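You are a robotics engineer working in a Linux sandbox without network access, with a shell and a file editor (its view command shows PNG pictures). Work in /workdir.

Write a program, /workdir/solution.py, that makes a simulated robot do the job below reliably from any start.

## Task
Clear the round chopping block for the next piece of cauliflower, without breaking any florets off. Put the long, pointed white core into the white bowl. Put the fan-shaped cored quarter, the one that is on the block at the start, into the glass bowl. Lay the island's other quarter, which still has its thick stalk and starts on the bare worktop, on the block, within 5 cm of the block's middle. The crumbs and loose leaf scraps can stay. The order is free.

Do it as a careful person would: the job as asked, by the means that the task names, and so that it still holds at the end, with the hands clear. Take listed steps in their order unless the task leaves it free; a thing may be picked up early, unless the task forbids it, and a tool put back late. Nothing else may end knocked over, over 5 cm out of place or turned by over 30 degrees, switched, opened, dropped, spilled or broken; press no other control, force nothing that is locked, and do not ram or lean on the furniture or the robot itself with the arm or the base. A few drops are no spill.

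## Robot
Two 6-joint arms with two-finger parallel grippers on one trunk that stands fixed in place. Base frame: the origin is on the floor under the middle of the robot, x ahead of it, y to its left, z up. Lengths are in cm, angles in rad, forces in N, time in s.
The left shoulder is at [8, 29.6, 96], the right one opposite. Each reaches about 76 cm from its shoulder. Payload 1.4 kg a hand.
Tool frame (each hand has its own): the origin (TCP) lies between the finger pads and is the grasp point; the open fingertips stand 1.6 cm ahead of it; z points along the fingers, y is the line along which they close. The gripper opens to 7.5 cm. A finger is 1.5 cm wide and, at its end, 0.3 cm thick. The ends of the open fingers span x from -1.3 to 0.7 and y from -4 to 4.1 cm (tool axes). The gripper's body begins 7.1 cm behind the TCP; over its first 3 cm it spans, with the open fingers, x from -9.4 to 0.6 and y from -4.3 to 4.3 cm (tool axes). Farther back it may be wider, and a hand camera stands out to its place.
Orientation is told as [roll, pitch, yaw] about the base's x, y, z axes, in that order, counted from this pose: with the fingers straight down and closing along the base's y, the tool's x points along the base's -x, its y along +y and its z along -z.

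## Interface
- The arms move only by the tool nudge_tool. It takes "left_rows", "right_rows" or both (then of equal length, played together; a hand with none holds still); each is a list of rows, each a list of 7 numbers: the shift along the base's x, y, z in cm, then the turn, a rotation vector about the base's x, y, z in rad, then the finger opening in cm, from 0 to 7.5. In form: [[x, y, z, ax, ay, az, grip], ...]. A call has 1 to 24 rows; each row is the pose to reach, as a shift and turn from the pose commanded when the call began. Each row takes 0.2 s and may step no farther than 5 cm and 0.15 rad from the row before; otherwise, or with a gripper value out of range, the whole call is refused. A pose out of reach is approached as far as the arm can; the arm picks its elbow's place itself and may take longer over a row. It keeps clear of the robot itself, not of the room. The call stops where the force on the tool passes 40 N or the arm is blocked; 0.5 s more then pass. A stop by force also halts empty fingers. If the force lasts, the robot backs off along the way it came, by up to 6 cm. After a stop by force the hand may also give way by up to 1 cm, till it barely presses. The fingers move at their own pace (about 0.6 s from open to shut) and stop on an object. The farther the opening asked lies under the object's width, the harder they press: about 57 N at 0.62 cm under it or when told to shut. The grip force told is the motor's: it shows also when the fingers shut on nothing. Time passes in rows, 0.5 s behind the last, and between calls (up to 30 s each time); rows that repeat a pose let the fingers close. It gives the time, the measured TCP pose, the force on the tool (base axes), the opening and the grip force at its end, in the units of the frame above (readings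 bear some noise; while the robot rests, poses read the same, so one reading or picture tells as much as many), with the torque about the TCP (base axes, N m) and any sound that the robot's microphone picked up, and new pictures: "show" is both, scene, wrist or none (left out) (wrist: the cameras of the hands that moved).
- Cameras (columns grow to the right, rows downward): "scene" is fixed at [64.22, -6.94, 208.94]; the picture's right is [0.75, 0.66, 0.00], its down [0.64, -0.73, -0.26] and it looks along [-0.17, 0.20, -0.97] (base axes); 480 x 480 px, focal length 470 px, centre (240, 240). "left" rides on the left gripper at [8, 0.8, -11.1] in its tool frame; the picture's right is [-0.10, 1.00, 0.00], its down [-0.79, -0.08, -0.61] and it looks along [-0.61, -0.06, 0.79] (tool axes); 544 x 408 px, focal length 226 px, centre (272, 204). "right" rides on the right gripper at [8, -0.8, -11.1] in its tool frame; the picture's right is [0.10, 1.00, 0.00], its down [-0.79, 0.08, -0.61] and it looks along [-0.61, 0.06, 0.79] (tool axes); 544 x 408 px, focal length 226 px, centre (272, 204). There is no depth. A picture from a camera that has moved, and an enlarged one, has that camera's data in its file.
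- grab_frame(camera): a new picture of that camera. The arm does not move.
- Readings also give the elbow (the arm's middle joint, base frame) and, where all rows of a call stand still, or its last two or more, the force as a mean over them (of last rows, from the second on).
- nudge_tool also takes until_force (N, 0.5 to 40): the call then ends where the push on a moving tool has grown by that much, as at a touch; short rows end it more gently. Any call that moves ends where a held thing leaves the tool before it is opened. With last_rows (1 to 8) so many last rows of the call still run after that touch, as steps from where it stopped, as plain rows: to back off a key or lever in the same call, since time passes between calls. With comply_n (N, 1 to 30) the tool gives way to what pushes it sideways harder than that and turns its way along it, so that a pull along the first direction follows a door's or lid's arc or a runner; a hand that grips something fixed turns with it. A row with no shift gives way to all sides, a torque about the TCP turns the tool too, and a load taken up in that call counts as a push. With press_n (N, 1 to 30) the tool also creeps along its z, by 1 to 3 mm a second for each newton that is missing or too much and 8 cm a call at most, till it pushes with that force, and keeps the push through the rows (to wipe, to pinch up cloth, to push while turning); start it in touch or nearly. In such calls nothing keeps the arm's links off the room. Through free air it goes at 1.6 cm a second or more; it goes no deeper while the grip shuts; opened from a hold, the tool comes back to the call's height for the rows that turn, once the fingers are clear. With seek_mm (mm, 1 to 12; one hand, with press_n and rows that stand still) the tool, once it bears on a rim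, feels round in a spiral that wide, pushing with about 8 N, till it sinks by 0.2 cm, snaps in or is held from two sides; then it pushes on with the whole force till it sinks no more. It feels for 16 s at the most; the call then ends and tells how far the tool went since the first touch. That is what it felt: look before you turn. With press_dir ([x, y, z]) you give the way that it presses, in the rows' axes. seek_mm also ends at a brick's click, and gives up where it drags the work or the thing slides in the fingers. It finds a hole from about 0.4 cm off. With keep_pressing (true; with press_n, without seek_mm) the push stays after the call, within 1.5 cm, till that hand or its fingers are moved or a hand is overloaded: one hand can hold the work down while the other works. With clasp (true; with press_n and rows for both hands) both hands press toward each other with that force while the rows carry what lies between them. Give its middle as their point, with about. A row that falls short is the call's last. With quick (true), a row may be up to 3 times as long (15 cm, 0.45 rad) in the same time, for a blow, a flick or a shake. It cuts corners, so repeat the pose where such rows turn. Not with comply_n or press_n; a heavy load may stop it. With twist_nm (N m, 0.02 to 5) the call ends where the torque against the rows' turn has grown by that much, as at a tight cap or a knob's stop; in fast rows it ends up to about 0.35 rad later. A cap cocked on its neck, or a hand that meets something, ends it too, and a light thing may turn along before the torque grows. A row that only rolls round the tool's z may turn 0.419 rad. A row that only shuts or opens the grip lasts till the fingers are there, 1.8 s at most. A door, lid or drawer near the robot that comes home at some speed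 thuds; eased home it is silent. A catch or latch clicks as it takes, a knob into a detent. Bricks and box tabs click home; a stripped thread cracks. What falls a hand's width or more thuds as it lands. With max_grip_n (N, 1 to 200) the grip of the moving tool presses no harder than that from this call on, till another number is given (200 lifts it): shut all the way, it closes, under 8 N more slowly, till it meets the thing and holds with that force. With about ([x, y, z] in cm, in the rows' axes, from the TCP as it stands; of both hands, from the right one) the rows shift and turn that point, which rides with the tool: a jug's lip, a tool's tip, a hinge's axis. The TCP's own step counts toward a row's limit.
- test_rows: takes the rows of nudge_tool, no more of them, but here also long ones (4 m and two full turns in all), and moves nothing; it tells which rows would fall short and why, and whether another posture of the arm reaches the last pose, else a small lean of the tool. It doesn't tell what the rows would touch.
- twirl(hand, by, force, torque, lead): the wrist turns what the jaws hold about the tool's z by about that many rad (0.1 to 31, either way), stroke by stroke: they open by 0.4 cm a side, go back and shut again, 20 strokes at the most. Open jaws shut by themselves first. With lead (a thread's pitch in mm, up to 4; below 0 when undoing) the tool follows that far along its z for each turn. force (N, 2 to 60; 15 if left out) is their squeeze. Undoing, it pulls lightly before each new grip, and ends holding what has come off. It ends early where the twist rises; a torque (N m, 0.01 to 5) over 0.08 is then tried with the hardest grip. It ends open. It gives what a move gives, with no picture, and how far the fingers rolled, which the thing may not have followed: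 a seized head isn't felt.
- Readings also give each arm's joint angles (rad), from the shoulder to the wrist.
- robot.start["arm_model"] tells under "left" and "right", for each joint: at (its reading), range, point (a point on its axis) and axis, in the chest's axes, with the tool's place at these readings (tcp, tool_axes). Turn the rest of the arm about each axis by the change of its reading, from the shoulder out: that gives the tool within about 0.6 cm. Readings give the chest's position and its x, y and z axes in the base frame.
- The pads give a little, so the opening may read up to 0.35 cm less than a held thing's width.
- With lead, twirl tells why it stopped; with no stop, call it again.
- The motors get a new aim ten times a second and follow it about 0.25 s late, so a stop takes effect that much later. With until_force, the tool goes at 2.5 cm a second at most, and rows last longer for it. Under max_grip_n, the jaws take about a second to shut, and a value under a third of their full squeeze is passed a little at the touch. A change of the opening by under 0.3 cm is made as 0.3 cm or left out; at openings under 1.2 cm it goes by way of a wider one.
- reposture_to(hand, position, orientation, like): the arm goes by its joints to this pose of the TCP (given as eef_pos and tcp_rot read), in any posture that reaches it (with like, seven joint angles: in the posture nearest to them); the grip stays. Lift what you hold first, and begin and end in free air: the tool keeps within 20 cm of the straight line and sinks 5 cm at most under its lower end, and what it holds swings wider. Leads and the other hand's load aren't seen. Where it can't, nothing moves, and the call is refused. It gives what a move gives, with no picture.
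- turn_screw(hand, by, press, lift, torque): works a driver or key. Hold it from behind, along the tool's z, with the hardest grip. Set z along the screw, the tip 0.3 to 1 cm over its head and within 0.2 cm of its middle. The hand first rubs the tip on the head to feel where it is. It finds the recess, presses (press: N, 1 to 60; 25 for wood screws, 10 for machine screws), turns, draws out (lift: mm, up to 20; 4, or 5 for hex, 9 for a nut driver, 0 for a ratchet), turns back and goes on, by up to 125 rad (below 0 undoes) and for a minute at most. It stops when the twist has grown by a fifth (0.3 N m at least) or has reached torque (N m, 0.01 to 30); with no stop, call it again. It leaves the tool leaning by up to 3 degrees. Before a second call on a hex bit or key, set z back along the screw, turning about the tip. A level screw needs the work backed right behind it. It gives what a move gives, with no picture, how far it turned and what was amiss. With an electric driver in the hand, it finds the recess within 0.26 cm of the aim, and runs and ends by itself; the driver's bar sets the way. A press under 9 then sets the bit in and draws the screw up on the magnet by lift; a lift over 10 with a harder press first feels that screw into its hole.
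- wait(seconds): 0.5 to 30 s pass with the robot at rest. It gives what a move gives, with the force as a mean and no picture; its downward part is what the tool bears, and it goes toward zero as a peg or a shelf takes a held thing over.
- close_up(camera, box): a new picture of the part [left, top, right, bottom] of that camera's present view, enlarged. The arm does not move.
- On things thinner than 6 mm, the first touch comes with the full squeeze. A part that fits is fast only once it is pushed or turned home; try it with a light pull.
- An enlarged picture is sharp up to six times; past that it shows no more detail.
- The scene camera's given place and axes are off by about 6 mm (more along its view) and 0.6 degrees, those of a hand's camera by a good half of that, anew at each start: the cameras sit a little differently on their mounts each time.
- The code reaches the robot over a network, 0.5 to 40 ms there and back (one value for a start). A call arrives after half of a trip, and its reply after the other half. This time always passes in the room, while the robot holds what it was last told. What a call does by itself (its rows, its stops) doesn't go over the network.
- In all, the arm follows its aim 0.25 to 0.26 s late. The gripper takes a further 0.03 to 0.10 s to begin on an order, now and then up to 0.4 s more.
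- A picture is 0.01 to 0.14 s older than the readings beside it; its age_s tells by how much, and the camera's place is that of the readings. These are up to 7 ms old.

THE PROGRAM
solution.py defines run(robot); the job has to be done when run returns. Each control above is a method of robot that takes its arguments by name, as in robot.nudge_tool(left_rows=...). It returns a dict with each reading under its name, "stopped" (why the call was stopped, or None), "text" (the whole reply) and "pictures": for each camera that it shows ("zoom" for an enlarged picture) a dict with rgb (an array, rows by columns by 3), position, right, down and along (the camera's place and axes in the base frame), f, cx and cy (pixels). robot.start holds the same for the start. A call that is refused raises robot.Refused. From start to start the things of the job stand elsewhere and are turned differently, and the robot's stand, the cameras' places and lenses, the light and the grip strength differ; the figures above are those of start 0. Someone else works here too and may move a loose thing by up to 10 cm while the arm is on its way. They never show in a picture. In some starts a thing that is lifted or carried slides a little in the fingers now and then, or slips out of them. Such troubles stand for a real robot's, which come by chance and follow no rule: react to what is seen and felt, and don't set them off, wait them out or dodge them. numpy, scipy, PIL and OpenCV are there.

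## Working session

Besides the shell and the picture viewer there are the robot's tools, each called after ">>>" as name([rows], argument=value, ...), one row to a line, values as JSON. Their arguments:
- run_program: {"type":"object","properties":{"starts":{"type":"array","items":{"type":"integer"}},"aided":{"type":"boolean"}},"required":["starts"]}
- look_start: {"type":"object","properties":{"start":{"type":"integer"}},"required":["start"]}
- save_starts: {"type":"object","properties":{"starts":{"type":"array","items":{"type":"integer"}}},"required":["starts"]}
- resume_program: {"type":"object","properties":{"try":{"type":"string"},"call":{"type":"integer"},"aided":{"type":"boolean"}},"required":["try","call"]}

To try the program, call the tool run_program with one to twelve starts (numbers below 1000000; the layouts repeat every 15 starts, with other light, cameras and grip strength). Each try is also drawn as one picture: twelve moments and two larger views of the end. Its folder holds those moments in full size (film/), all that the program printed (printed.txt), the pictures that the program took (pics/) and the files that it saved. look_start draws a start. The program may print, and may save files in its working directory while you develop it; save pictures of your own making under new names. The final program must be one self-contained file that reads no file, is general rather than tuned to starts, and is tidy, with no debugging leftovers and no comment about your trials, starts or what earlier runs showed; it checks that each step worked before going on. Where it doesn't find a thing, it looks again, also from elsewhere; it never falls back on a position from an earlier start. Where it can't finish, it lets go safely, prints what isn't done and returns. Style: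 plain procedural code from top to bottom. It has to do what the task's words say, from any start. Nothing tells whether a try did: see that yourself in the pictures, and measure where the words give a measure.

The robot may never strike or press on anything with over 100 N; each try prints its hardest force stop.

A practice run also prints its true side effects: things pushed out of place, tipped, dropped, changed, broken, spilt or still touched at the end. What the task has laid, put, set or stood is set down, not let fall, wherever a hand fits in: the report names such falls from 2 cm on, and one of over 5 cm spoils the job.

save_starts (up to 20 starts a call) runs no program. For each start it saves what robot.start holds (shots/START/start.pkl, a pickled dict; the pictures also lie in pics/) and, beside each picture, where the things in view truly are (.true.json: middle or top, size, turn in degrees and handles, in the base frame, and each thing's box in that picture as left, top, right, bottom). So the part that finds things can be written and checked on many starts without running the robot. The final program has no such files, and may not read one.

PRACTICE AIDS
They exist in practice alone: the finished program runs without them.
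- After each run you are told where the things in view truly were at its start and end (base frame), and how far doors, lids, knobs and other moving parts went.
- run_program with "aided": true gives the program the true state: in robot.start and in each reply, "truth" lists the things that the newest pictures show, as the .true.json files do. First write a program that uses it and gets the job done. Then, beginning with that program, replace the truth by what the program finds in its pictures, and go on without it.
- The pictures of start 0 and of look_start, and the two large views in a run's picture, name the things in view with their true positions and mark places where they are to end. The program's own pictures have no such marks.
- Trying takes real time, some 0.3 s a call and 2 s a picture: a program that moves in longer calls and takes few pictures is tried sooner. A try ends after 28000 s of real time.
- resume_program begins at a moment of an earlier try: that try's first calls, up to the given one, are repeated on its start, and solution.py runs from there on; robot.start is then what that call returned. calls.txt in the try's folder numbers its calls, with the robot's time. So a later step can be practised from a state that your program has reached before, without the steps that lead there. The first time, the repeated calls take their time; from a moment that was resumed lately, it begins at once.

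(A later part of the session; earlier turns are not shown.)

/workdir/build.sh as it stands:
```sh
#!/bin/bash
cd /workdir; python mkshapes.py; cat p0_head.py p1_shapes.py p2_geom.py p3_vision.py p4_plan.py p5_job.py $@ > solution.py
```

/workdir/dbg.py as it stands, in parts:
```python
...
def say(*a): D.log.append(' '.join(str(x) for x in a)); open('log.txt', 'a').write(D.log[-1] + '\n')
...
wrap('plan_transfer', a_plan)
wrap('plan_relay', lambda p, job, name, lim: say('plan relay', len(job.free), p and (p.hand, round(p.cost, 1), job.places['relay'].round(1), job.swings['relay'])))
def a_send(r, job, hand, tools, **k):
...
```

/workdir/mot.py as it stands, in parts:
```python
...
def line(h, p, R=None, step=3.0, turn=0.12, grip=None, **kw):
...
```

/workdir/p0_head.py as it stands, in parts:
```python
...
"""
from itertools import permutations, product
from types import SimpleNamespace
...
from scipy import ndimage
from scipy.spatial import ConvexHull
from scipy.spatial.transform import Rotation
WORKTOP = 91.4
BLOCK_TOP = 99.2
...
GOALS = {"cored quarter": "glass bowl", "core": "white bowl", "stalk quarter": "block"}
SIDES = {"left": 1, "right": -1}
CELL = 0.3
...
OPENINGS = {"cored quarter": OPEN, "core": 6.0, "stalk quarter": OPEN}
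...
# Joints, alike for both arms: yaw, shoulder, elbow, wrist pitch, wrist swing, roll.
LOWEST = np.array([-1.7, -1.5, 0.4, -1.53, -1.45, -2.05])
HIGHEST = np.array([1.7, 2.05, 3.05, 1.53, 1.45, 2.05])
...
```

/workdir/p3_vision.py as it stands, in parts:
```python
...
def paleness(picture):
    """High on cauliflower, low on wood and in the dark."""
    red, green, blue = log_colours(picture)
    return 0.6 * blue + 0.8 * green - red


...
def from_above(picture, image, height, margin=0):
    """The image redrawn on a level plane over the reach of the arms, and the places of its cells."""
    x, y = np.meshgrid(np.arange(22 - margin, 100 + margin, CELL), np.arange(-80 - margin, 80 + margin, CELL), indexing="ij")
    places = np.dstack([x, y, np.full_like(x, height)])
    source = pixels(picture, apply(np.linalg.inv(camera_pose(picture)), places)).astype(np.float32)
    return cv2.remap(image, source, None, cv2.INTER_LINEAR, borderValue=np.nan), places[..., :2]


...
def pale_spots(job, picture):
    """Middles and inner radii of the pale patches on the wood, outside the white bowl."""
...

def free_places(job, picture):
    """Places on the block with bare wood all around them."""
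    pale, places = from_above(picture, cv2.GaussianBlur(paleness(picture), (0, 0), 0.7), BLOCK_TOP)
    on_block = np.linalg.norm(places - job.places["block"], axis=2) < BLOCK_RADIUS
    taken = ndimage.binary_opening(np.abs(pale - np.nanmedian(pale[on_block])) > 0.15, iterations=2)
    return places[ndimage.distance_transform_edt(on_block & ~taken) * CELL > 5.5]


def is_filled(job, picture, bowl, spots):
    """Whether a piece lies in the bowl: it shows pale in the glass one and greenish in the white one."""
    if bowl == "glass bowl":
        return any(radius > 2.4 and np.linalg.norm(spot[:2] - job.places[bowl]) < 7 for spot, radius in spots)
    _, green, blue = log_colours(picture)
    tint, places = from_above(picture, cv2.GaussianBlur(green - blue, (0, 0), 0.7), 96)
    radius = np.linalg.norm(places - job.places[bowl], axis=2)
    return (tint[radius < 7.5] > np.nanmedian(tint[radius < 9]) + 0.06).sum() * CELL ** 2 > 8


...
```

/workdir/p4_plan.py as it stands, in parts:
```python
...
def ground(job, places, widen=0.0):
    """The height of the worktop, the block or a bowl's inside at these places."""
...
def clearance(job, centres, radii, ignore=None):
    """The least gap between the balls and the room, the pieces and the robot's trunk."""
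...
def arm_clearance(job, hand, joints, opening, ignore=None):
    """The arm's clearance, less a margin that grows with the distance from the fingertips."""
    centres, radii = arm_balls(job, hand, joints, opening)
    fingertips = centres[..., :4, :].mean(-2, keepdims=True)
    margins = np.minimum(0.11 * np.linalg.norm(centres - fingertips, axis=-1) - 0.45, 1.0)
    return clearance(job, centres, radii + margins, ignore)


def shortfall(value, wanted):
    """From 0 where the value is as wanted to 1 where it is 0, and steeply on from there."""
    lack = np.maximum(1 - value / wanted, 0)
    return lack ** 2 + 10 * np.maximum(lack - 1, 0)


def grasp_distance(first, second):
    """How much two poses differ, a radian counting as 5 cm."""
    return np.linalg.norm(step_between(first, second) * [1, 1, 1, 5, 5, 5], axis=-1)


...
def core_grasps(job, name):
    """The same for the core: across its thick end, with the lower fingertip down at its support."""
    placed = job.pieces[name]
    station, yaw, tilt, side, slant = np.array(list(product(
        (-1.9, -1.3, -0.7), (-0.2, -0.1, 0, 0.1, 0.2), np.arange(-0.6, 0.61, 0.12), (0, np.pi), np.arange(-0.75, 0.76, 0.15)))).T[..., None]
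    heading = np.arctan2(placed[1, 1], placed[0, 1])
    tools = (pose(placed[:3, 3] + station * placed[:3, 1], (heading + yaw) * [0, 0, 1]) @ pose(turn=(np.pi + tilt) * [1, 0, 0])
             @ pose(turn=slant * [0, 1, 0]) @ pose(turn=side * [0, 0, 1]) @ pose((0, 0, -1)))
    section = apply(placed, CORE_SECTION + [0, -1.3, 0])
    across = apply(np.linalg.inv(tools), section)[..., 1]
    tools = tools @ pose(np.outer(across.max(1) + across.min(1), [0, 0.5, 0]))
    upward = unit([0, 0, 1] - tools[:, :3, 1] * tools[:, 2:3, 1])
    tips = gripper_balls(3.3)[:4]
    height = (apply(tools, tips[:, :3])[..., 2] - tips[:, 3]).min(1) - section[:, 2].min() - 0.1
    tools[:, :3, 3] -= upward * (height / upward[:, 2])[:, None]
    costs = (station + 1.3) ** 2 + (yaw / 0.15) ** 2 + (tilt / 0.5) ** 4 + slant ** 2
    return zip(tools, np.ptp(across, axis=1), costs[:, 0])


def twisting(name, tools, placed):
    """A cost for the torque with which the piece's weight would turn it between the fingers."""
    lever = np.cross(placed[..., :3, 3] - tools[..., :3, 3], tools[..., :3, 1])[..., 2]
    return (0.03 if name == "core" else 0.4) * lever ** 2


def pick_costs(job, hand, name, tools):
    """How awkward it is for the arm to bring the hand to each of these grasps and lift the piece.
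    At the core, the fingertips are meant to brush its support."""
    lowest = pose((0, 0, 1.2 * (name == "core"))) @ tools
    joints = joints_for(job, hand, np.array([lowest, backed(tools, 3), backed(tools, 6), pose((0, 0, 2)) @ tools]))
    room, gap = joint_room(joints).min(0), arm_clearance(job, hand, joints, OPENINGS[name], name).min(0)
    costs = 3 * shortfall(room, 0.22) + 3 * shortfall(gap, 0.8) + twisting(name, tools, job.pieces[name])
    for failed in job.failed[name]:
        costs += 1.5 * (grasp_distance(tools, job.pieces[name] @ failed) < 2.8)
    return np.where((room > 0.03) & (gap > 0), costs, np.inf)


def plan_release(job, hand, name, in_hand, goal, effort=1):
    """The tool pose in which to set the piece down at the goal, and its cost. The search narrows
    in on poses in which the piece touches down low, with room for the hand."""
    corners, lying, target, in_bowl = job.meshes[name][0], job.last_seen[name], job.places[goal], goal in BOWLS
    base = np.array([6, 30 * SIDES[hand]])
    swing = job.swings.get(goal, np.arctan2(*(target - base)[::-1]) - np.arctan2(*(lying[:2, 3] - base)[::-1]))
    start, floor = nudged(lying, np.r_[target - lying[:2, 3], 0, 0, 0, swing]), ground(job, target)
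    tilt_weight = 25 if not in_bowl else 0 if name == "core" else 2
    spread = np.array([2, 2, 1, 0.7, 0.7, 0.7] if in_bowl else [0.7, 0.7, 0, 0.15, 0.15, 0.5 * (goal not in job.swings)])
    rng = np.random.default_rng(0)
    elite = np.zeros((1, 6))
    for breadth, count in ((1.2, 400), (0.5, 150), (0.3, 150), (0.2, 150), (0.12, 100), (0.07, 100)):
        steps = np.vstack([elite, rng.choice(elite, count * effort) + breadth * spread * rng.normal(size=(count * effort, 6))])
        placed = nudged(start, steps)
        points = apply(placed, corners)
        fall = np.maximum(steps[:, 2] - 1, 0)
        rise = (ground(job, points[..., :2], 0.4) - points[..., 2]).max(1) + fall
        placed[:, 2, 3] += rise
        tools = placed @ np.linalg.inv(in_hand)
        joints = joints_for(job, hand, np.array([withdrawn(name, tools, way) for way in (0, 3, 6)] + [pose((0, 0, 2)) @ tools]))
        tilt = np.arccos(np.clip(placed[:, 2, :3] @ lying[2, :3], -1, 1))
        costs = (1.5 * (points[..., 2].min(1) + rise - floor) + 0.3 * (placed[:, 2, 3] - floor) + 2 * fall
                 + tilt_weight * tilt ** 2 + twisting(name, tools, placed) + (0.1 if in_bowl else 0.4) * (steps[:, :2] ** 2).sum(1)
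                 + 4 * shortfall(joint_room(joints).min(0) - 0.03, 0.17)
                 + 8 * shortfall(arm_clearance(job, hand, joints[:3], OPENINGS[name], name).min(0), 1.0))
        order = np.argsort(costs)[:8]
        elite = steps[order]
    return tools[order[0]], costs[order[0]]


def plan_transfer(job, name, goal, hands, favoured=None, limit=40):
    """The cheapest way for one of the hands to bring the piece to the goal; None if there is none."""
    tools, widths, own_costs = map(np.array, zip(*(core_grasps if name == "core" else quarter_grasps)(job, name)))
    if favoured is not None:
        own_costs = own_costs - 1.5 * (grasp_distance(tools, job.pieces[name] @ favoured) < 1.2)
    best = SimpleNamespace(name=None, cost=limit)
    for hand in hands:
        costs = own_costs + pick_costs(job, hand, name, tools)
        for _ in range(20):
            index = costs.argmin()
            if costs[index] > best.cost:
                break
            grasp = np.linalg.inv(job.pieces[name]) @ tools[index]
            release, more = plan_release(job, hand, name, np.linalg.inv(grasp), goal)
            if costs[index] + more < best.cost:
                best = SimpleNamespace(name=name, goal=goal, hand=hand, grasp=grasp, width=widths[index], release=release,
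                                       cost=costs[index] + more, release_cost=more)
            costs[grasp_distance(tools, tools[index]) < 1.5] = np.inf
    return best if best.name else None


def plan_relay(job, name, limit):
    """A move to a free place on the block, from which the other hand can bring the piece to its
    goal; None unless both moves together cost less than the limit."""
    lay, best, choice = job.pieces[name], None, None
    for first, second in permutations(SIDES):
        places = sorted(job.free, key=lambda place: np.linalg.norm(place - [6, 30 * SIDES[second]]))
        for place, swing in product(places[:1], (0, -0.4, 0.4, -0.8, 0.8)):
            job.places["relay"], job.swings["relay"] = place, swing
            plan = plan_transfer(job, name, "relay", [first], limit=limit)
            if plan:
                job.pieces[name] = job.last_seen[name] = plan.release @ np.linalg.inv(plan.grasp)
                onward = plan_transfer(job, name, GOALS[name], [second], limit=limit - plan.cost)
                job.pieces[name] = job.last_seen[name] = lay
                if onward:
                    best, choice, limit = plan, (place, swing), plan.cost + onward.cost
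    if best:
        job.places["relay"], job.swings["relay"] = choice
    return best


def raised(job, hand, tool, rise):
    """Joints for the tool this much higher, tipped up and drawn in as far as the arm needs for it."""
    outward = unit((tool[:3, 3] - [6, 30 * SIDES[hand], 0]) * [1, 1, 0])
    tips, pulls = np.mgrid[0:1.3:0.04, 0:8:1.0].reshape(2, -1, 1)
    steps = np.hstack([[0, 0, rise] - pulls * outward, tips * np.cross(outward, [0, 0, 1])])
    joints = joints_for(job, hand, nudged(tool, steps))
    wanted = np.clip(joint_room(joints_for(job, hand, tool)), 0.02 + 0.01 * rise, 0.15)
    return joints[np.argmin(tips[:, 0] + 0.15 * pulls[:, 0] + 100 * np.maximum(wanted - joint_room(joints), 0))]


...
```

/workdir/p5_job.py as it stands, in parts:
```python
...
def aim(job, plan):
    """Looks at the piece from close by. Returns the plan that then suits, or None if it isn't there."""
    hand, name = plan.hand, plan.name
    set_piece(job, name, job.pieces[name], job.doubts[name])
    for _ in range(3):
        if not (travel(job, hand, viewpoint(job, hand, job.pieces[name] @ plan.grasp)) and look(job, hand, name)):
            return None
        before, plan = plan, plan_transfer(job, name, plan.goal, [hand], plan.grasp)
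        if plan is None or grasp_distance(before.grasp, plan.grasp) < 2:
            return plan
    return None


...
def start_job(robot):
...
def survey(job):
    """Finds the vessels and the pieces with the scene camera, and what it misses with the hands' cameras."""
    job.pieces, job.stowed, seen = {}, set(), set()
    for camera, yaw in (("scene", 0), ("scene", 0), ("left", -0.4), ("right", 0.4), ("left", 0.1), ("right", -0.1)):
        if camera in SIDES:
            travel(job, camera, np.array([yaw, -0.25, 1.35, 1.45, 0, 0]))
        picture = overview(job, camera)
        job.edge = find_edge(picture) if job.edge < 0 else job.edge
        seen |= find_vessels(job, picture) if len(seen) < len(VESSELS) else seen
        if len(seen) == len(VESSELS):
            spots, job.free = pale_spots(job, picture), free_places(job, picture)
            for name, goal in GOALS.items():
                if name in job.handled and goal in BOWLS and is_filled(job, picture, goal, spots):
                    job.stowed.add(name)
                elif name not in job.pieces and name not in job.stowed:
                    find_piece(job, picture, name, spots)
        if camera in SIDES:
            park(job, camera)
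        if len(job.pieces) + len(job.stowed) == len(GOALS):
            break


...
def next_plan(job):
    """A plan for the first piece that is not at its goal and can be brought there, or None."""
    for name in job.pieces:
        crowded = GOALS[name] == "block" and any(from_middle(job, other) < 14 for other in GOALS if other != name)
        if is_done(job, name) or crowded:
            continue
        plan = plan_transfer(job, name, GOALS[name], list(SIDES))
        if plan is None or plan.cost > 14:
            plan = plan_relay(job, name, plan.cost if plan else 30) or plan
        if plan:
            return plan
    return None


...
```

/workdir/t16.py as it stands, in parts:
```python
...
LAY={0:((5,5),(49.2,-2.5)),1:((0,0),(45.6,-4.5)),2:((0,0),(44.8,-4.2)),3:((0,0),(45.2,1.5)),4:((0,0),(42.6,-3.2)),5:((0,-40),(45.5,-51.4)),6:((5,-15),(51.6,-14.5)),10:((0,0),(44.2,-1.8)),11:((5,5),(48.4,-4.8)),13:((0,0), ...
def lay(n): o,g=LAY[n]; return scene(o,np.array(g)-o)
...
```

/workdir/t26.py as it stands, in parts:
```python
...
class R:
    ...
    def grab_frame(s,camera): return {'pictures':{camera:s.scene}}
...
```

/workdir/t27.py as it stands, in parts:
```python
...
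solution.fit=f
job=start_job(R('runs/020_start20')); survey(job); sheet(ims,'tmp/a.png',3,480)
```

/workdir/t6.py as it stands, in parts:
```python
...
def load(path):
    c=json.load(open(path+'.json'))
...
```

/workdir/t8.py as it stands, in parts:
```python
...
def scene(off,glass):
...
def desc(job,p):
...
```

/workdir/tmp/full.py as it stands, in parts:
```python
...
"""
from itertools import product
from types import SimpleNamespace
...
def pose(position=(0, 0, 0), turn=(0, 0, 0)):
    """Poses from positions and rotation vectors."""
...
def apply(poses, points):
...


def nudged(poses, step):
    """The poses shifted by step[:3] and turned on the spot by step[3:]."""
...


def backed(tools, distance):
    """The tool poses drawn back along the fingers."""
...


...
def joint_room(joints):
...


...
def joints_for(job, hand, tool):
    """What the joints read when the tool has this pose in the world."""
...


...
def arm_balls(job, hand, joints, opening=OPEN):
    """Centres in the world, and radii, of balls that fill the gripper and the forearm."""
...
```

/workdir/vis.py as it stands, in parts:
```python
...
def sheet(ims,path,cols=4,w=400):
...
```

```bash
cd /workdir
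cat > t28.py <<'E'
from t6 import *
ims=[]
for d in ('021_start51','021_start59'):
    fs=[f for f in sorted(glob.glob(f'runs/{d}/pics/*scene.png'))]
    p=load(fs[3][:-4]); im=np.dstack([from_above(p,p['rgb'][...,k].astype(np.float32),WORKTOP)[0] for k in (2,1,0)])
    im=np.uint8(np.nan_to_num(im))[::-1,::-1]; im=cv2.resize(im,None,fx=1.5,fy=1.5,interpolation=cv2.INTER_CUBIC)
    for x in range(30,100,10): cv2.putText(im,str(x),(2,int((100-x)*5)),0,.4,(0,255,0),1); cv2.line(im,(0,(100-x)*5),(8,(100-x)*5),(0,255,0))
    for y in range(-70,80,10): cv2.putText(im,str(y),(int((80-y)*5),385),0,.4,(0,255,0),1)
    ims.append(im)
cv2.imwrite('tmp/a.png',np.vstack(ims))
E
python t28.py; cat t22.py; cat t16.py | head -30
```

```text
from t16 import *
for n in eval(sys.argv[1]):
    job=lay(n); print(n); o=np.array(LAY[n][0]); job.free=[o+[55.5,27.]]
    for name in GOALS:
        t0=time.time()
        if name[:5] in sys.argv[2].split(','):
            p=plan_transfer(job,name,GOALS[name],list(SIDES)); print('  ',name[:5],desc(job,p),f'{time.time()-t0:.0f}s')
            if name=='core' and (p is None or p.release_cost>6):
                p=plan_relay(job,name,30); print('   relay',desc(job,p),job.swings,f'{time.time()-t0:.0f}s'); job.pieces[name]=job.last_seen[name]=p.release@np.linalg.inv(p.grasp)
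                print('   then',desc(job,plan_transfer(job,name,GOALS[name],list(SIDES))))
        job.pieces.pop(name)
from t8 import *
LAY={0:((5,5),(49.2,-2.5)),1:((0,0),(45.6,-4.5)),2:((0,0),(44.8,-4.2)),3:((0,0),(45.2,1.5)),4:((0,0),(42.6,-3.2)),5:((0,-40),(45.5,-51.4)),6:((5,-15),(51.6,-14.5)),10:((0,0),(44.2,-1.8)),11:((5,5),(48.4,-4.8)),13:((0,0),(42.7,-9.6)),14:((0,-30),(45,-33.2))}
def lay(n): o,g=LAY[n]; return scene(o,np.array(g)-o)
if __name__=='__main__':
  for n in (2,3,4,6,10,14):
    job=lay(n); name='stalk quarter'; job.pieces={name:job.pieces[name]}
    for gi in (0,1):
      row=np.array(GRASPS[name][gi]); tool=job.pieces[name]@tool_pose(row[:3]/10,row[3:6],row[6:9]); ang=np.arange(-70,-9,10); tools=tool@pose(turn=np.outer(np.radians(ang),[0,1,0]))
      for hand in SIDES:
        J=joints_for(job,hand,np.array([tools,backed(tools,3),backed(tools,6)])); room=joint_room(J).min(0)
        if room.max()>0.03: print(n,gi,hand[0],'room',room.round(2),'gap',arm_clearance(job,hand,J,OPEN,name).min(0).round(1))
```

View /workdir/tmp/a.png

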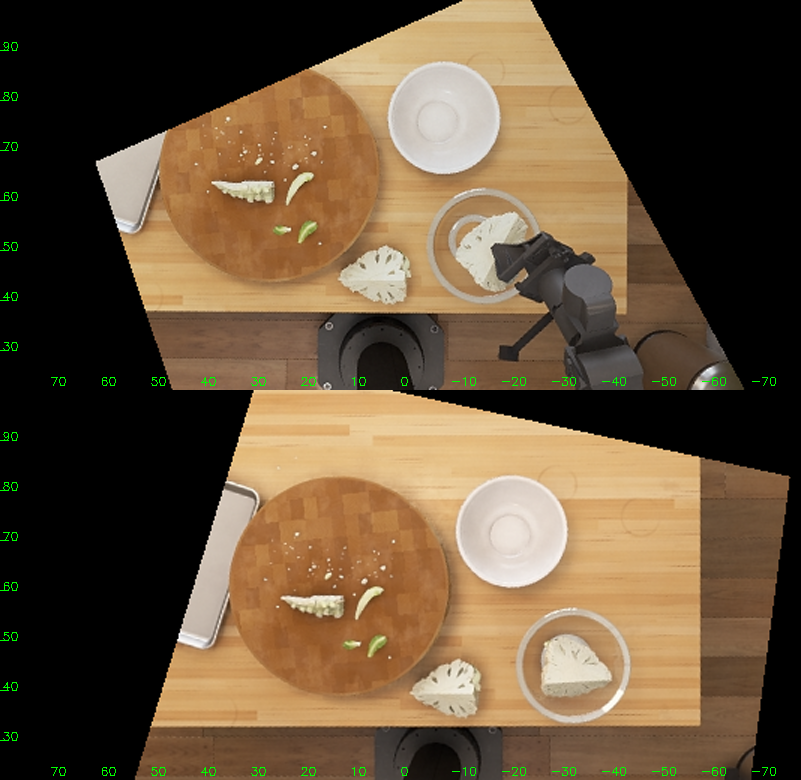

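```bash
cd /workdir && cat t8.py | head -22; ./build.sh; cat > t29.py <<'E'
from t16 import *
LAY[99]=((5,-25),(50,-27))
n=int(sys.argv[1]); job=lay(n); job.pieces.pop('cored quarter'); name='core'; lay0=job.pieces[name].copy()
t0=time.time()
tools,w,own=map(np.array,zip(*core_grasps(job,name))); rel=np.linalg.inv(lay0)@tools
c1=own+pick_costs(job,'left',name,tools); keep=np.argsort(c1)[:400]; keep=keep[np.isfinite(c1[keep])]
print(len(keep),c1[keep[[0,-1]]],time.time()-t0, 'direct right',(own+pick_costs(job,'right',name,tools)).min())
sub=np.argsort(own)[:1800:3]
o=job.places['block']; out=[]
for dx in np.arange(-24,6,3.):
  for dy in np.arange(-36,6,3.):
    p=o+[dx,dy]; h=ground(job,p)
    if h!=WORKTOP and (np.hypot(dx+3.5,dy+14)>2.5): continue
    best=(99,)
    for yaw in np.radians(np.arange(-180,180,20)):
        P=nudged(lay0,np.r_[p-lay0[:2,3],h-BLOCK_TOP,0,0,yaw]); pts=apply(P,job.meshes[name][0])
        if h==WORKTOP and (clearance(job,pts+[0,0,1.5],0,name)<1.2 or pts[:,0].min()<job.edge+1.5): continue
        job.pieces[name]=P
        b=(own[sub]+pick_costs(job,'right',name,P@rel[sub])).min()
        if b>20: continue
        a=(c1[keep]+pick_costs(job,'left',name,P@rel[keep])).min()
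        if a+b<best[0]: best=(a+b,a,b,np.degrees(yaw))
    if best[0]<99: print(dx,dy,h,np.round(best,1),flush=True)
print(time.time()-t0)
E
python t29.py 6 > tmp/r6.txt & python t29.py 14 > tmp/r14.txt; wait; cat tmp/r6.txt tmp/r14.txt
```

```text
from t6 import *
import sys
def scene(off,glass):
    job=start_job(Fake(1)); o=np.array(off,float); job.places={'block':o+[60,40],'white bowl':o+[70,8],'glass bowl':o+glass}
    job.pieces={N[k]:pose(M[k]['com']+np.r_[o,0]) for k in N}; job.last_seen=dict(job.pieces); job.edge=32+o[0]; return job
def desc(job,p):
    if p is None: return 'None'
    G=job.pieces[p.name]@p.grasp; q=joints_for(job,p.hand,G); P=p.release@np.linalg.inv(p.grasp); q2=joints_for(job,p.hand,p.release); pts=apply(P,job.meshes[p.name][0])
    return f"{p.hand[0]} {p.cost:.1f}/{p.release_cost:.1f} g{(p.grasp[:3,3]*10).round().astype(int)} z{G[:3,2].round(2)} y{G[:3,1].round(2)} room {joint_room(q):.2f} | com z {P[2,3]:.1f} off {np.linalg.norm(P[:2,3]-job.places[GOALS[p.name]]):.1f} tilt {np.degrees(np.arccos(P[2,2])):.0f} low {pts[:,2].min()-92.3:.1f} w {p.width:.1f} fall {(pts[:,2]-ground(job,pts[:,:2])).min():.1f} room {joint_room(q2):.2f} gap {arm_clearance(job,p.hand,q2,OPENINGS[p.name],p.name):.1f}"
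if __name__=='__main__':
  for off,glass in (((0,0),(42.7,-9.6)),((0,0),(46,1.5)),((5,5),(44.2,-7.5)),((0,-40),(44,-11.4)),((5,-15),(44,-5)),((0,-30),(44,-5))):
    job=scene(off,glass); print(off,glass)
    for name in GOALS:
        t0=time.time(); p=plan_transfer(job,name,GOALS[name],list(SIDES)); print('  ',name[:5],desc(job,p),f'{time.time()-t0:.0f}s'); job.pieces.pop(name)
386 [0.89087884 5.52377444] 0.3370225429534912 direct right inf
-24.0 -9.0 91.4 [1.3 0.9 0.3 0. ]
-24.0 -6.0 91.4 [1.7 0.9 0.7 0. ]
-24.0 -3.0 91.4 [1.7 0.9 0.7 0. ]
-24.0 0.0 91.4 [2.4 0.9 1.5 0. ]
-24.0 3.0 91.4 [2.4 0.9 1.5 0. ]
6.674165487289429
400 [0.38694146 4.59453653] 0.33382344245910645 direct right 3.164857283920251
-24.0 -9.0 91.4 [0.9 0.7 0.2 0. ]
-24.0 -6.0 91.4 [0.9 0.7 0.2 0. ]
-24.0 -3.0 91.4 [0.9 0.7 0.2 0. ]
-24.0 0.0 91.4 [1.4 0.7 0.7 0. ]
-24.0 3.0 91.4 [1.2 0.5 0.7 0. ]
-21.0 -30.0 91.4 [  4.5   2.8   1.7 -60. ]
-3.0 -15.0 99.2 [2.4 1.8 0.6 0. ]
-3.0 -12.0 99.2 [2.2 1.4 0.7 0. ]
13.885937690734863
```

```bash
cd /workdir && python - <<'E'
def sub(f,a,b):
    s=open(f).read(); assert s.count(a)==1,(f,a,s.count(a)); open(f,'w').write(s.replace(a,b))
def between(f,a,b,new):
    s=open(f).read(); i=s.index(a); j=s.index(b,i); open(f,'w').write(s[:i]+new+s[j:])
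sub('p0_head.py','import ConvexHull','import ConvexHull, cKDTree')
sub('p0_head.py','import permutations, product','import product')
between('p3_vision.py','def free_places','def is_filled','''def clutter(job, picture):
    """The places that don't show bare worktop, as a tree to look up the distance to them."""
    pale, places = from_above(picture, cv2.GaussianBlur(paleness(picture), (0, 0), 1), WORKTOP)
    from_bowl = np.linalg.norm(places - job.places["white bowl"], axis=2)
    level = ground(job, places) == WORKTOP
    bare = level & (np.abs(pale - np.nanmedian(pale[level & (from_bowl < 22)])) < 0.2)
    return cKDTree(places[~bare])


''')
between('p4_plan.py','def pick_costs','def plan_release','''def grasps_of(job, name):
    """Arrays of the piece's grasps in its own frame, of their widths and of their costs."""
    tools, widths, costs = map(np.array, zip(*(core_grasps if name == "core" else quarter_grasps)(job, name)))
    return np.linalg.inv(job.pieces[name]) @ tools, widths, costs


def pick_costs(job, hand, name, placed, grasps):
    """How awkward it is for the arm to bring the hand to each of these grasps and lift the piece.
    At the core, the fingertips are meant to brush its support."""
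    tools = placed @ grasps
    lowest = pose((0, 0, 1.2 * (name == "core"))) @ tools
    joints = joints_for(job, hand, np.array([lowest, backed(tools, 3), backed(tools, 6), pose((0, 0, 2)) @ tools]))
    room, gap = joint_room(joints).min(0), arm_clearance(job, hand, joints, OPENINGS[name], name).min(0)
    costs = 3 * shortfall(room, 0.22) + 3 * shortfall(gap, 0.8) + twisting(name, tools, placed)
    for failed in job.failed[name]:
        costs += 1.5 * (grasp_distance(grasps, failed) < 2.8)
    return np.where((room > 0.03) & (gap > 0), costs, np.inf)


''')
between('p4_plan.py','def plan_transfer','def raised','''def plan_transfer(job, name, goal, hands, favoured=None, limit=40):
    """The cheapest way for one of the hands to bring the piece to the goal; None if there is none."""
    grasps, widths, own_costs = grasps_of(job, name)
    if favoured is not None:
        own_costs = own_costs - 1.5 * (grasp_distance(grasps, favoured) < 1.2)
    best = SimpleNamespace(name=None, cost=limit)
    for hand in hands:
        costs = own_costs + pick_costs(job, hand, name, job.pieces[name], grasps)
        for _ in range(20):
            index = costs.argmin()
            if costs[index] > best.cost:
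                break
            release, more = plan_release(job, hand, name, np.linalg.inv(grasps[index]), goal)
            if costs[index] + more < best.cost:
                best = SimpleNamespace(name=name, goal=goal, hand=hand, grasp=grasps[index], width=widths[index],
                                       release=release, cost=costs[index] + more, release_cost=more)
            costs[grasp_distance(grasps, grasps[index]) < 1.5] = np.inf
    return best if best.name else None


def plan_relay(job, name, limit):
    """A move by the hand that is far from the goal to a bare place on the worktop, from which the
    near hand can take the piece on; None unless there is one that costs less than the limit."""
    lay, corners = job.pieces[name], job.meshes[name][0]
    near, far = sorted(SIDES, key=lambda hand: -SIDES[hand] * job.places[GOALS[name]][1])
    grasps, _, own_costs = grasps_of(job, name)
    far_costs = own_costs + pick_costs(job, far, name, lay, grasps)
    giving, taking = np.argsort(far_costs)[:300:2], np.argsort(own_costs)[:1500][::1 + len(grasps) // 1000]
    rng = np.random.default_rng(0)
    best, least = np.array([50, 0, 0]), limit
    for breadth, count in (([10, 14, 0.8], 120), ([1, 2, 0.2], 30)):
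        x, y, swing = (best + breadth * rng.normal(size=(100 * count, 3))).T
        fall = WORKTOP - apply(lay, corners)[:, 2].min()
        poses = nudged(lay, np.column_stack(np.broadcast_arrays(x - lay[0, 3], y - lay[1, 3], fall, 0, 0, swing)))
        room = job.clutter.query(apply(poses, corners[::3])[..., :2])[0].min(1)
        for index in np.flatnonzero((room > 1) & (np.hypot(x - 6, np.abs(y) + 30) < 64))[:count]:
            cost = (4 * shortfall(room[index], 3) + 4 * shortfall(x[index] - job.edge, 8)
                    + (far_costs[giving] + pick_costs(job, far, name, poses[index], grasps[giving])).min()
                    + (own_costs[taking] + pick_costs(job, near, name, poses[index], grasps[taking])).min())
            if cost < least:
                best, least = np.array([x[index], y[index], swing[index]]), cost
    job.places["relay"], job.swings["relay"] = best[:2], best[2]
    return plan_transfer(job, name, "relay", [far]) if least < limit else None


''')
sub('p5_job.py','job.free = pale_spots(job, picture), free_places(job, picture)','job.clutter = pale_spots(job, picture), clutter(job, picture)')
sub('p5_job.py','free=[]','clutter=None')
sub('p5_job.py','''plan.cost > 14:
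            plan = plan_relay(job, name, plan.cost if plan else 30) or plan''','''plan.cost > 6:
            plan = plan_relay(job, name, plan.cost - 1 if plan else 30) or plan''')
sub('p5_job.py','plan_transfer(job, name, plan.goal, [hand], plan.grasp)','plan_transfer(job, name, plan.goal, [hand], plan.grasp, plan.cost + 3)')
sub('p0_head.py','[-1.7, -1.5, 0.4,','[-1.7, -1.5, 0.48,')
sub('dbg.py',"say('plan relay', len(job.free), p","say('plan relay', p")
E
./build.sh; cat > t30.py <<'E'
# offline: survey on an old run's first pictures, then plans
exec(open('t26.py').read().split('old=solution.match_piece')[0])
from t8 import desc
solution.travel=lambda *a:None; solution.park=lambda *a:None
solution.screens_for=lambda *a:np.zeros((0,4)); ims=[]
for d in sys.argv[1:]:
    r=R('runs/'+d); job=start_job(r); survey(job); job.pieces.pop('cored quarter'); t=time.time()
    p=plan_transfer(job,'core','white bowl',list(SIDES)); print(d,'direct',desc(job,p)[:40],f'{time.time()-t:.0f}s')
    im=np.dstack([from_above(r.scene,r.scene['rgb'][...,k].astype(np.float32),WORKTOP)[0] for k in (2,1,0)]); im=np.uint8(np.nan_to_num(im))
    ij=np.int32(np.round((job.clutter.data-[22,-80])/CELL)); im[ij[:,0],ij[:,1],0]=255
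    if p is None or p.cost>6:
        p=plan_relay(job,'core',30); print('  relay',job.places['relay']-job.places['block'],job.swings['relay'],desc(job,p),f'{time.time()-t:.0f}s')
        job.pieces['core']=job.last_seen['core']=p.release@np.linalg.inv(p.grasp); print('  then',desc(job,plan_transfer(job,'core','white bowl',list(SIDES))))
        ij=np.int32(np.round((apply(job.pieces['core'],job.meshes['core'][0])[:,:2]-[22,-80])/CELL)); im[ij[:,0],ij[:,1]]=(0,0,255)
    ims.append(im[::-1,::-1])
sheet(ims,'tmp/a.png',2,534)
E
python t30.py 021_start51 021_start59 020_start44 020_start36 021_start45 021_start50
```

```text
021_start51 direct l 11.9/10.4 g[-11 -10  10] z[ 0.45 -0.4  2s
  relay [-15.5 -25. ] 0 None 3sTraceback (most recent call last):
  File "/workdir/t30.py", line 13, in <module>
    job.pieces['core']=job.last_seen['core']=p.release@np.linalg.inv(p.grasp); print('  then',desc(job,plan_transfer(job,'core','white bowl',list(SIDES))))
                                             ^^^^^^^^^
AttributeError: 'NoneType' object has no attribute 'release'
```

View /workdir/tmp/a.png

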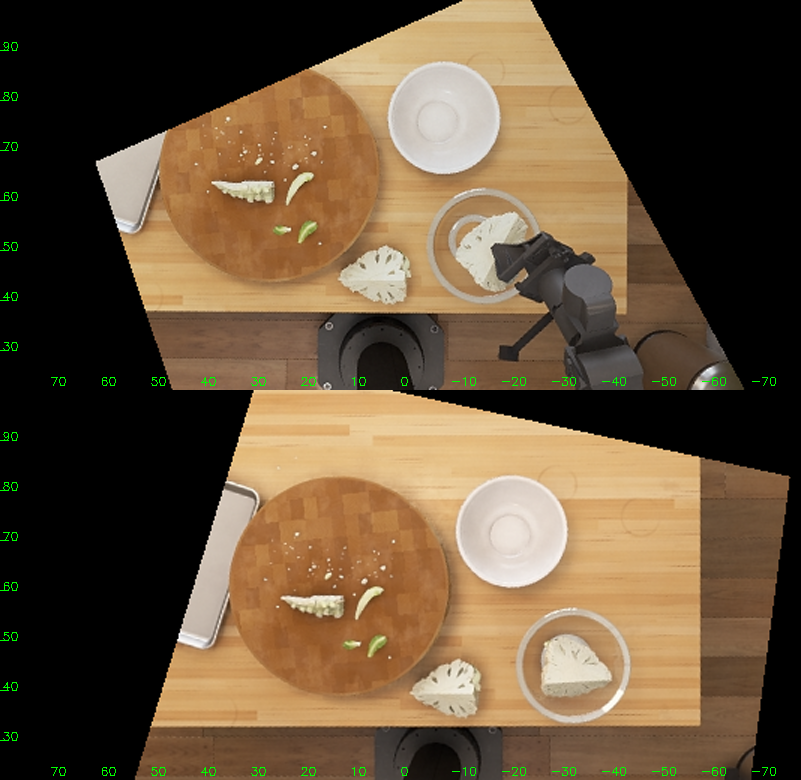

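```bash
cd /workdir && sed -i "s/^        job.pieces\['core'\]=job.last_seen/        if p: job.pieces['core']=job.last_seen/" t30.py && python t30.py 021_start51 021_start59 020_start44 020_start36
```

```text
021_start51 direct l 11.9/10.4 g[-11 -10  10] z[ 0.45 -0.4  2s
  relay [-15.5 -25. ] 0 None 3s
021_start59 direct l 16.0/15.0 g[-10 -11   9] z[ 0.46 -0.15 2s
  relay [-10.7 -10.3] 0 None 3s
020_start44 direct r 7.4/2.2 g[-11 -24  10] z[ 0.46  0.49 - 2s
  relay [-22.05524622  15.36344787] -0.5662897416464601 l 2.1/1.7 g[ -9 -10   8] z[ 0.34 -0.29 -0.89] y[-0.94 -0.01 -0.35] room 0.27 | com z 93.7 off 56.5 tilt 8 low -0.9 w 3.6 fall 0.0 room 0.41 gap 0.8 5s
  then r 9.3/8.0 g[ -6 -21   4] z[ 0.46  0.53 -0.71] y[-0.87  0.43 -0.24] room 0.31 | com z 98.4 off 1.5 tilt 26 low 3.9 w 3.4 fall 1.1 room 0.43 gap 1.1
020_start36 direct l 12.9/11.4 g[-11 -10  10] z[ 0.45 -0.4  2s
  relay [-15.2 -25.6] 0 None 3s
```

View /workdir/tmp/a.png

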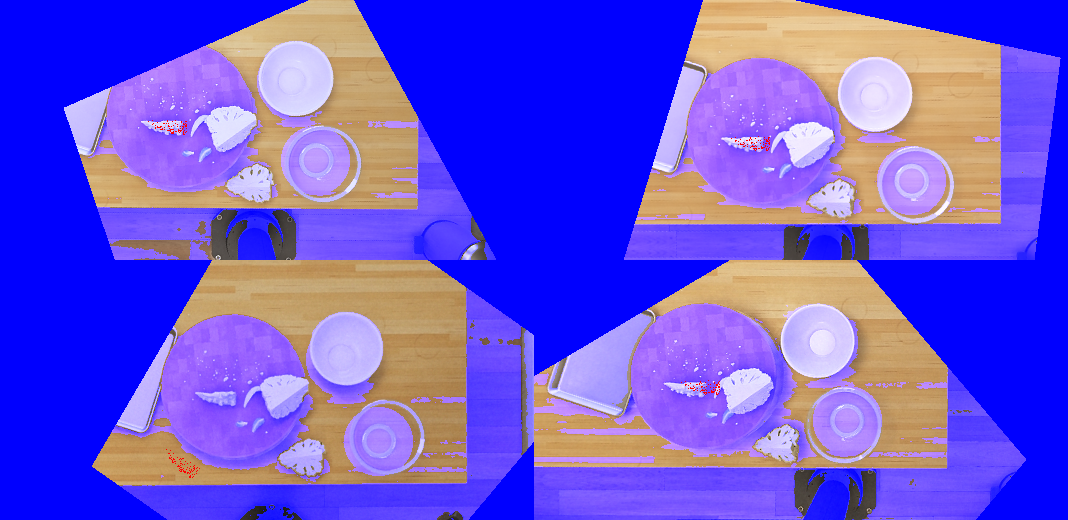

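```bash
cd /workdir && cat > ed.py <<'E'
def sub(f,a,b):
    s=open(f).read(); assert s.count(a)==1,(f,a,s.count(a)); open(f,'w').write(s.replace(a,b))
def between(f,a,b,new):
    s=open(f).read(); i=s.index(a); j=s.index(b,i); open(f,'w').write(s[:i]+new+s[j:])
E
python - <<'E'
from ed import *
sub('p3_vision.py','''    level = ground(job, places) == WORKTOP
    bare = level & (np.abs(pale - np.nanmedian(pale[level & (from_bowl < 22)])) < 0.2)
    return cKDTree(places[~bare])
''','''    level = (ground(job, places) == WORKTOP) & (places[..., 0] > job.edge)
    paler = pale - np.nanmedian(pale[level & (from_bowl < 22)])
    return cKDTree(places[~(level & (paler > -0.7) & (paler < 0.2))])
''')
sub('p4_plan.py','([10, 14, 0.8], 120), ([1, 2, 0.2], 30)','([10, 14, 0.8], 500), ([1, 2, 0.2], 80)')
sub('p4_plan.py','size=(100 * count, 3)','size=(40 * count, 3)')
sub('p4_plan.py','(tilt / 0.5) ** 4 + slant ** 2','(tilt / 0.5) ** 4 + slant ** 2 + 3 * (side > 0)')
sub('p4_plan.py','''with the lower fingertip down at its support."""''','''with the lower fingertip down at its support,
    and rather with its tip on the camera's side, so that it can be stood on the bottom of the bowl."""''')
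E
./build.sh; python t30.py 021_start51 021_start59 020_start44 020_start36 021_start45 021_start50
```

```text
021_start51 direct l 11.9/10.4 g[-11 -10  10] z[ 0.45 -0.4  2s
  relay [-23.12993643  -7.37631837] 0.529791696862892 l 2.9/1.4 g[-11 -10  10] z[ 0.45 -0.4  -0.8 ] y[0.88 0.08 0.46] room 0.37 | com z 93.8 off 41.5 tilt 9 low -0.9 w 3.7 fall 0.0 room 0.96 gap 0.9 19s
  then l 8.5/8.2 g[ -8 -14   6] z[ 0.3   0.18 -0.94] y[0.81 0.47 0.35] room 0.48 | com z 100.1 off 5.2 tilt 89 low 0.3 w 3.7 fall 0.2 room 0.24 gap 0.5
021_start59 direct l 16.0/15.0 g[-10 -11   9] z[ 0.46 -0.15 2s
  relay [-23.496878    -6.00743224] 0.44305658312185653 l 1.9/1.2 g[-8 -7  8] z[ 0.29 -0.56 -0.77] y[0.94 0.   0.35] room 0.44 | com z 93.7 off 42.3 tilt 8 low -0.9 w 3.6 fall 0.0 room 0.95 gap 0.9 28s
  then r 2.8/2.3 g[ -8 -14   6] z[ 0.32  0.15 -0.94] y[0.84 0.41 0.35] room 0.19 | com z 99.4 off 1.3 tilt 65 low 0.0 w 3.7 fall 0.0 room 0.33 gap 1.7
020_start44 direct r 7.4/2.2 g[-11 -24  10] z[ 0.46  0.49 - 2s
  relay [-22.66994594  -7.59295207] 0.46767111976997283 l 1.9/1.3 g[-8 -7  8] z[ 0.29 -0.56 -0.77] y[0.94 0.01 0.35] room 0.47 | com z 93.7 off 40.5 tilt 8 low -0.9 w 3.6 fall 0.0 room 0.89 gap 0.9 17s
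  then r 2.8/2.5 g[ -8 -14   6] z[ 0.31  0.16 -0.94] y[0.83 0.43 0.35] room 0.27 | com z 99.4 off 1.3 tilt 65 low 0.0 w 3.7 fall 0.0 room 0.32 gap 1.7
020_start36 direct l 12.9/11.4 g[-11 -10  10] z[ 0.45 -0.4  2s
  relay [-23.28857983  -5.99078079] 0.43662111460460995 l 2.9/1.4 g[-11 -10  10] z[ 0.45 -0.4  -0.8 ] y[0.88 0.08 0.46] room 0.39 | com z 93.8 off 42.5 tilt 9 low -0.9 w 3.7 fall 0.0 room 0.89 gap 0.9 16s
  then l 11.9/11.4 g[-7 -8  6] z[ 0.41 -0.43 -0.8 ] y[0.88 0.4  0.24] room 1.00 | com z 102.8 off 4.8 tilt 68 low 3.4 w 3.5 fall 1.1 room 0.32 gap 1.3
021_start45 direct l 4.9/2.3 g[-12 -18  10] z[ 0.56 -0.15 - 1s
021_start50 direct r 3.7/2.2 g[-10 -18   9] z[ 0.37  0.47 - 1s
```

View /workdir/tmp/a.png

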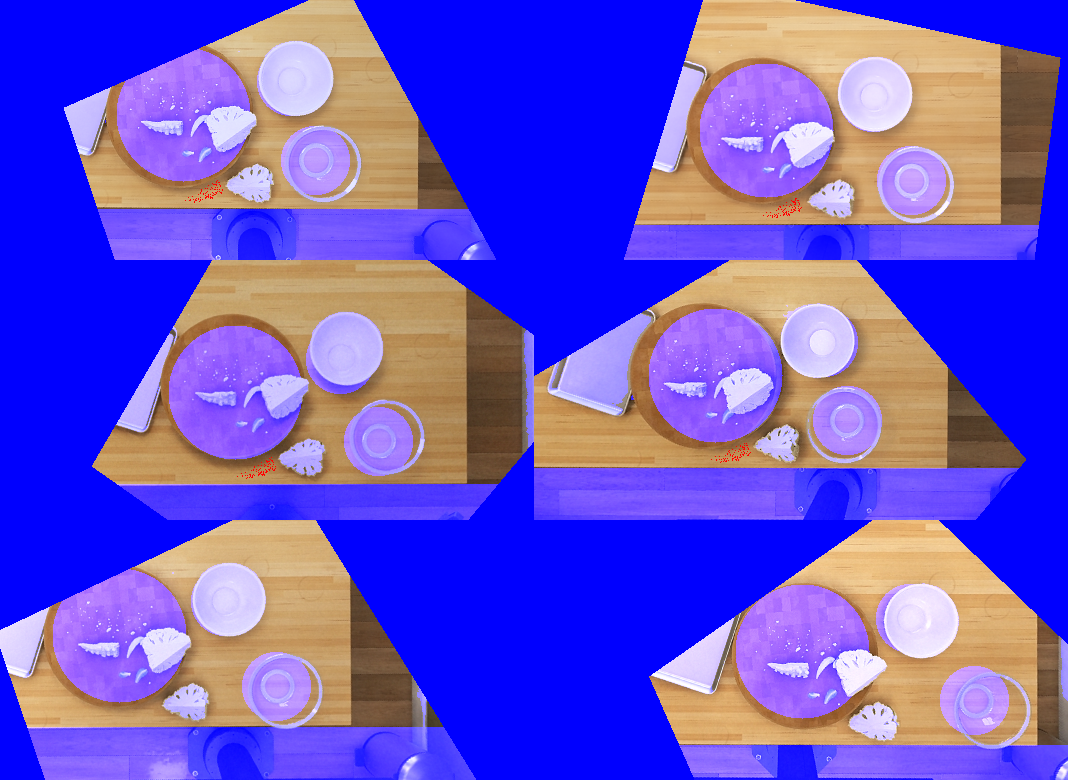

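```bash
cd /workdir && cat > t31.py <<'E'
from t16 import *
job=lay(6); job.pieces.pop('cored quarter'); name='core'; lay0=job.pieces[name].copy(); o=job.places['block']
job.pieces[name]=job.last_seen[name]=nudged(lay0,np.r_[o+[-23.2,-7]-lay0[:2,3],WORKTOP-BLOCK_TOP,0,0,0.45])
G,w,own=grasps_of(job,name); c=own+pick_costs(job,'right',name,job.pieces[name],G)
def show(job,hand,g):
    rel,more=plan_release(job,hand,name,np.linalg.inv(g),'white bowl',3); P=rel@np.linalg.inv(g); q=joints_for(job,hand,rel); pts=apply(P,job.meshes[name][0])
    cs,rs=arm_balls(job,hand,q,6); gaps=np.array([clearance(job,cs[i:i+1],rs[i:i+1],name) for i in range(len(rs))])
    return f'rel {more:.1f} z{rel[:3,2].round(2)} x{rel[:3,0].round(2)} com {(P[:3,3]-np.r_[job.places["white bowl"],92.3]).round(1)} low {pts[:,2].min()-92.3:.1f} q{q.round(2)} ball {gaps.argmin()} {gaps.min():.1f}'
for k in range(8):
    i=c.argmin(); print(f'{c[i]:.1f}',(G[i][:3,3]*10).round(),G[i][:3,2].round(2),show(job,'right',G[i])); c[grasp_distance(G,G[i])<2]=np.inf
print('all slants')
for i in [j for j in np.argsort(own) if own[j]<0.6 and abs(G[j][0,2])<0.05][:11]:
    print(G[i][:3,2].round(2),'R',show(job,'right',G[i])[:70],'| L',show(job,'left',G[i])[:8])
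E
python t31.py
```

```text
2.2 [-10.  -8.   9.] [ 0.46  0.05 -0.89] rel 8.2 z[ 0.94 -0.31 -0.17] x[-0.15  0.07 -0.99] com [-5.2  2.5  8.8] low 1.5 q[ 0.56  0.99  0.81  0.04 -0.87  0.22] ball 10 1.1
4.4 [-11. -15.  10.] [ 0.47  0.25 -0.85] rel 13.4 z[ 0.87  0.19 -0.45] x[-0.42 -0.17 -0.89] com [-3.4 -3.8  9.2] low 5.0 q[ 0.32  0.85  0.86  0.33 -0.09 -0.03] ball 4 0.7
7.1 [-12. -14.  10.] [ 0.58 -0.04 -0.82] rel 16.7 z[ 0.82  0.32 -0.48] x[-0.16  0.93  0.33] com [-2.5 -2.4 12.2] low 7.7 q[0.22 0.88 0.79 0.4  0.13 1.89] ball 30 1.5
inf [-11. -10.  10.] [ 0.27 -0.75 -0.6 ] rel 9.1 z[ 0.98 -0.18 -0.09] x[-0.04  0.29 -0.96] com [-1.3  1.4  8.9] low 3.5 q[ 0.46  1.04  0.77 -0.12 -0.63  0.36] ball 32 1.2
inf [-11. -10.  10.] [ 0.27 -0.75 -0.6 ] rel 9.1 z[ 0.98 -0.18 -0.09] x[-0.04  0.29 -0.96] com [-1.3  1.4  8.9] low 3.5 q[ 0.46  1.04  0.77 -0.12 -0.63  0.36] ball 32 1.2
inf [-11. -10.  10.] [ 0.27 -0.75 -0.6 ] rel 9.1 z[ 0.98 -0.18 -0.09] x[-0.04  0.29 -0.96] com [-1.3  1.4  8.9] low 3.5 q[ 0.46  1.04  0.77 -0.12 -0.63  0.36] ball 32 1.2
inf [-11. -10.  10.] [ 0.27 -0.75 -0.6 ] rel 9.1 z[ 0.98 -0.18 -0.09] x[-0.04  0.29 -0.96] com [-1.3  1.4  8.9] low 3.5 q[ 0.46  1.04  0.77 -0.12 -0.63  0.36] ball 32 1.2
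inf [-11. -10.  10.] [ 0.27 -0.75 -0.6 ] rel 9.1 z[ 0.98 -0.18 -0.09] x[-0.04  0.29 -0.96] com [-1.3  1.4  8.9] low 3.5 q[ 0.46  1.04  0.77 -0.12 -0.63  0.36] ball 32 1.2
all slants
[ 0.  0. -1.] R rel 9.6 z[ 0.98 -0.04 -0.21] x[-0.17  0.44 -0.88] com [-2.   2.1  9.4] | L rel 7.5 
[ 0.   -0.15 -0.99] R rel 8.7 z[ 0.94 -0.31 -0.1 ] x[-0.04  0.17 -0.98] com [-4.7  1.5  9.3] | L rel 8.2 
[ 0.    0.15 -0.99] R rel 9.2 z[ 0.98 -0.07 -0.2 ] x[-0.16  0.39 -0.91] com [-2.5  2.8  9.4] | L rel 12.6
[ 0.   -0.3  -0.96] R rel 8.6 z[ 0.98 -0.16 -0.12] x[-0.08  0.21 -0.98] com [-2.1  2.3  9.2] | L rel 10.1
[ 0.    0.3  -0.96] R rel 9.7 z[ 0.85  0.38 -0.37] x[-0.46  0.18 -0.87] com [-5.3 -1.9  8.9] | L rel 8.4 
[ 0.   -0.43 -0.9 ] R rel 9.6 z[ 0.96 -0.25 -0.08] x[-0.05  0.13 -0.99] com [-3.   1.6  9.9] | L rel 11.6
[ 0.    0.43 -0.9 ] R rel 8.8 z[ 0.99 -0.11 -0.13] x[-0.12  0.12 -0.99] com [-3.1  4.6  8.6] | L rel 8.7 
[ 0.  0. -1.] R rel 7.2 z[ 0.97 -0.15 -0.17] x[-0.12  0.29 -0.95] com [-2.7  2.3  8.6] | L rel 6.8 
[ 0.   -0.56 -0.83] R rel 10.2 z[ 0.96 -0.28 -0.08] x[-0.02  0.21 -0.98] com [-2.8  0.8 10.1 | L rel 11.7
[ 0.  0. -1.] R rel 10.5 z[ 0.98 -0.   -0.21] x[-0.19  0.45 -0.87] com [-1.8  2.4  9.8 | L rel 8.5 
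[-0.    0.56 -0.83] R rel 10.2 z[ 0.99 -0.   -0.16] x[-0.14  0.52 -0.84] com [0.1 2.2 9.5] l | L rel 9.2 
```

```bash
cd /workdir && grep -E "lowered|grip 6|est" runs/021_start45/log.txt | cut -c1-120; sed -n '92,99p' runs/021_start45/calls.txt; cat > expF.py <<'E'

def run(robot):
    hand='left'; r=robot.start; z0=r[hand+'_eef_pos'][2]
    def T():
        t=robot.grab_frame(camera=hand).get('truth',[])+robot.grab_frame(camera='scene').get('truth',[])
        return [(x['centre'],x['yaw'],x['tilt']) for x in t if x['name']=='cauliflower core'][:1]
    print(z0,T())
    for k in range(20):
        r=robot.nudge_tool(left_rows=[[0,0,.15,0,0,0,0],[0,0,.3,0,0,0,0]]); print(k,round(r[hand+'_eef_pos'][2]-z0,2),end='; ')
        if r[hand+'_eef_pos'][2]-z0>RISE: break
    print(T())
    robot.nudge_tool(left_rows=[[0,0,0,0,0,0,6]]*4); print(T())
    robot.nudge_tool(left_rows=[[0,0,k,0,0,0,6] for k in range(1,10)]); print(T())
RISE=0.6
E
./build.sh expF.py
```

```text
 lowered c37 off [-0.4 -0.1 -0.5] com [50.1 -3.2 97.5] F [-0.7, 0.4, -0.6]
  est [ 50.4  -2.4 100.3] T[50.5, -2.8, 99.8] y21 t30
 lowered c95 off [ 0.3 -0.  -2.2] com [75.3 12.4 97.3] F [-6.0, 1.8, -1.3]
  est [73.6 14.4 96.3] T[74.4, 14.7, 97.6] y98 t74
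 grip 6.0 c97 w6.01 F0.0 dz -0.2
 lowered c138 off [ 0.9  0.2 -0.2] com [ 66.1  44.5 102.6] F [0.5, 0.2, 0.0]
  est [ 65.4  45.2 106.1] T[64.9, 45.6, 106.2] y-126 t5
92 119.3 s nudge_tool
93 120.5 s nudge_tool
94 121.6 s nudge_tool
95 122.8 s nudge_tool
96 122.8 s grab_frame
97 124.1 s nudge_tool
98 125.9 s nudge_tool
99 127.2 s nudge_tool
```

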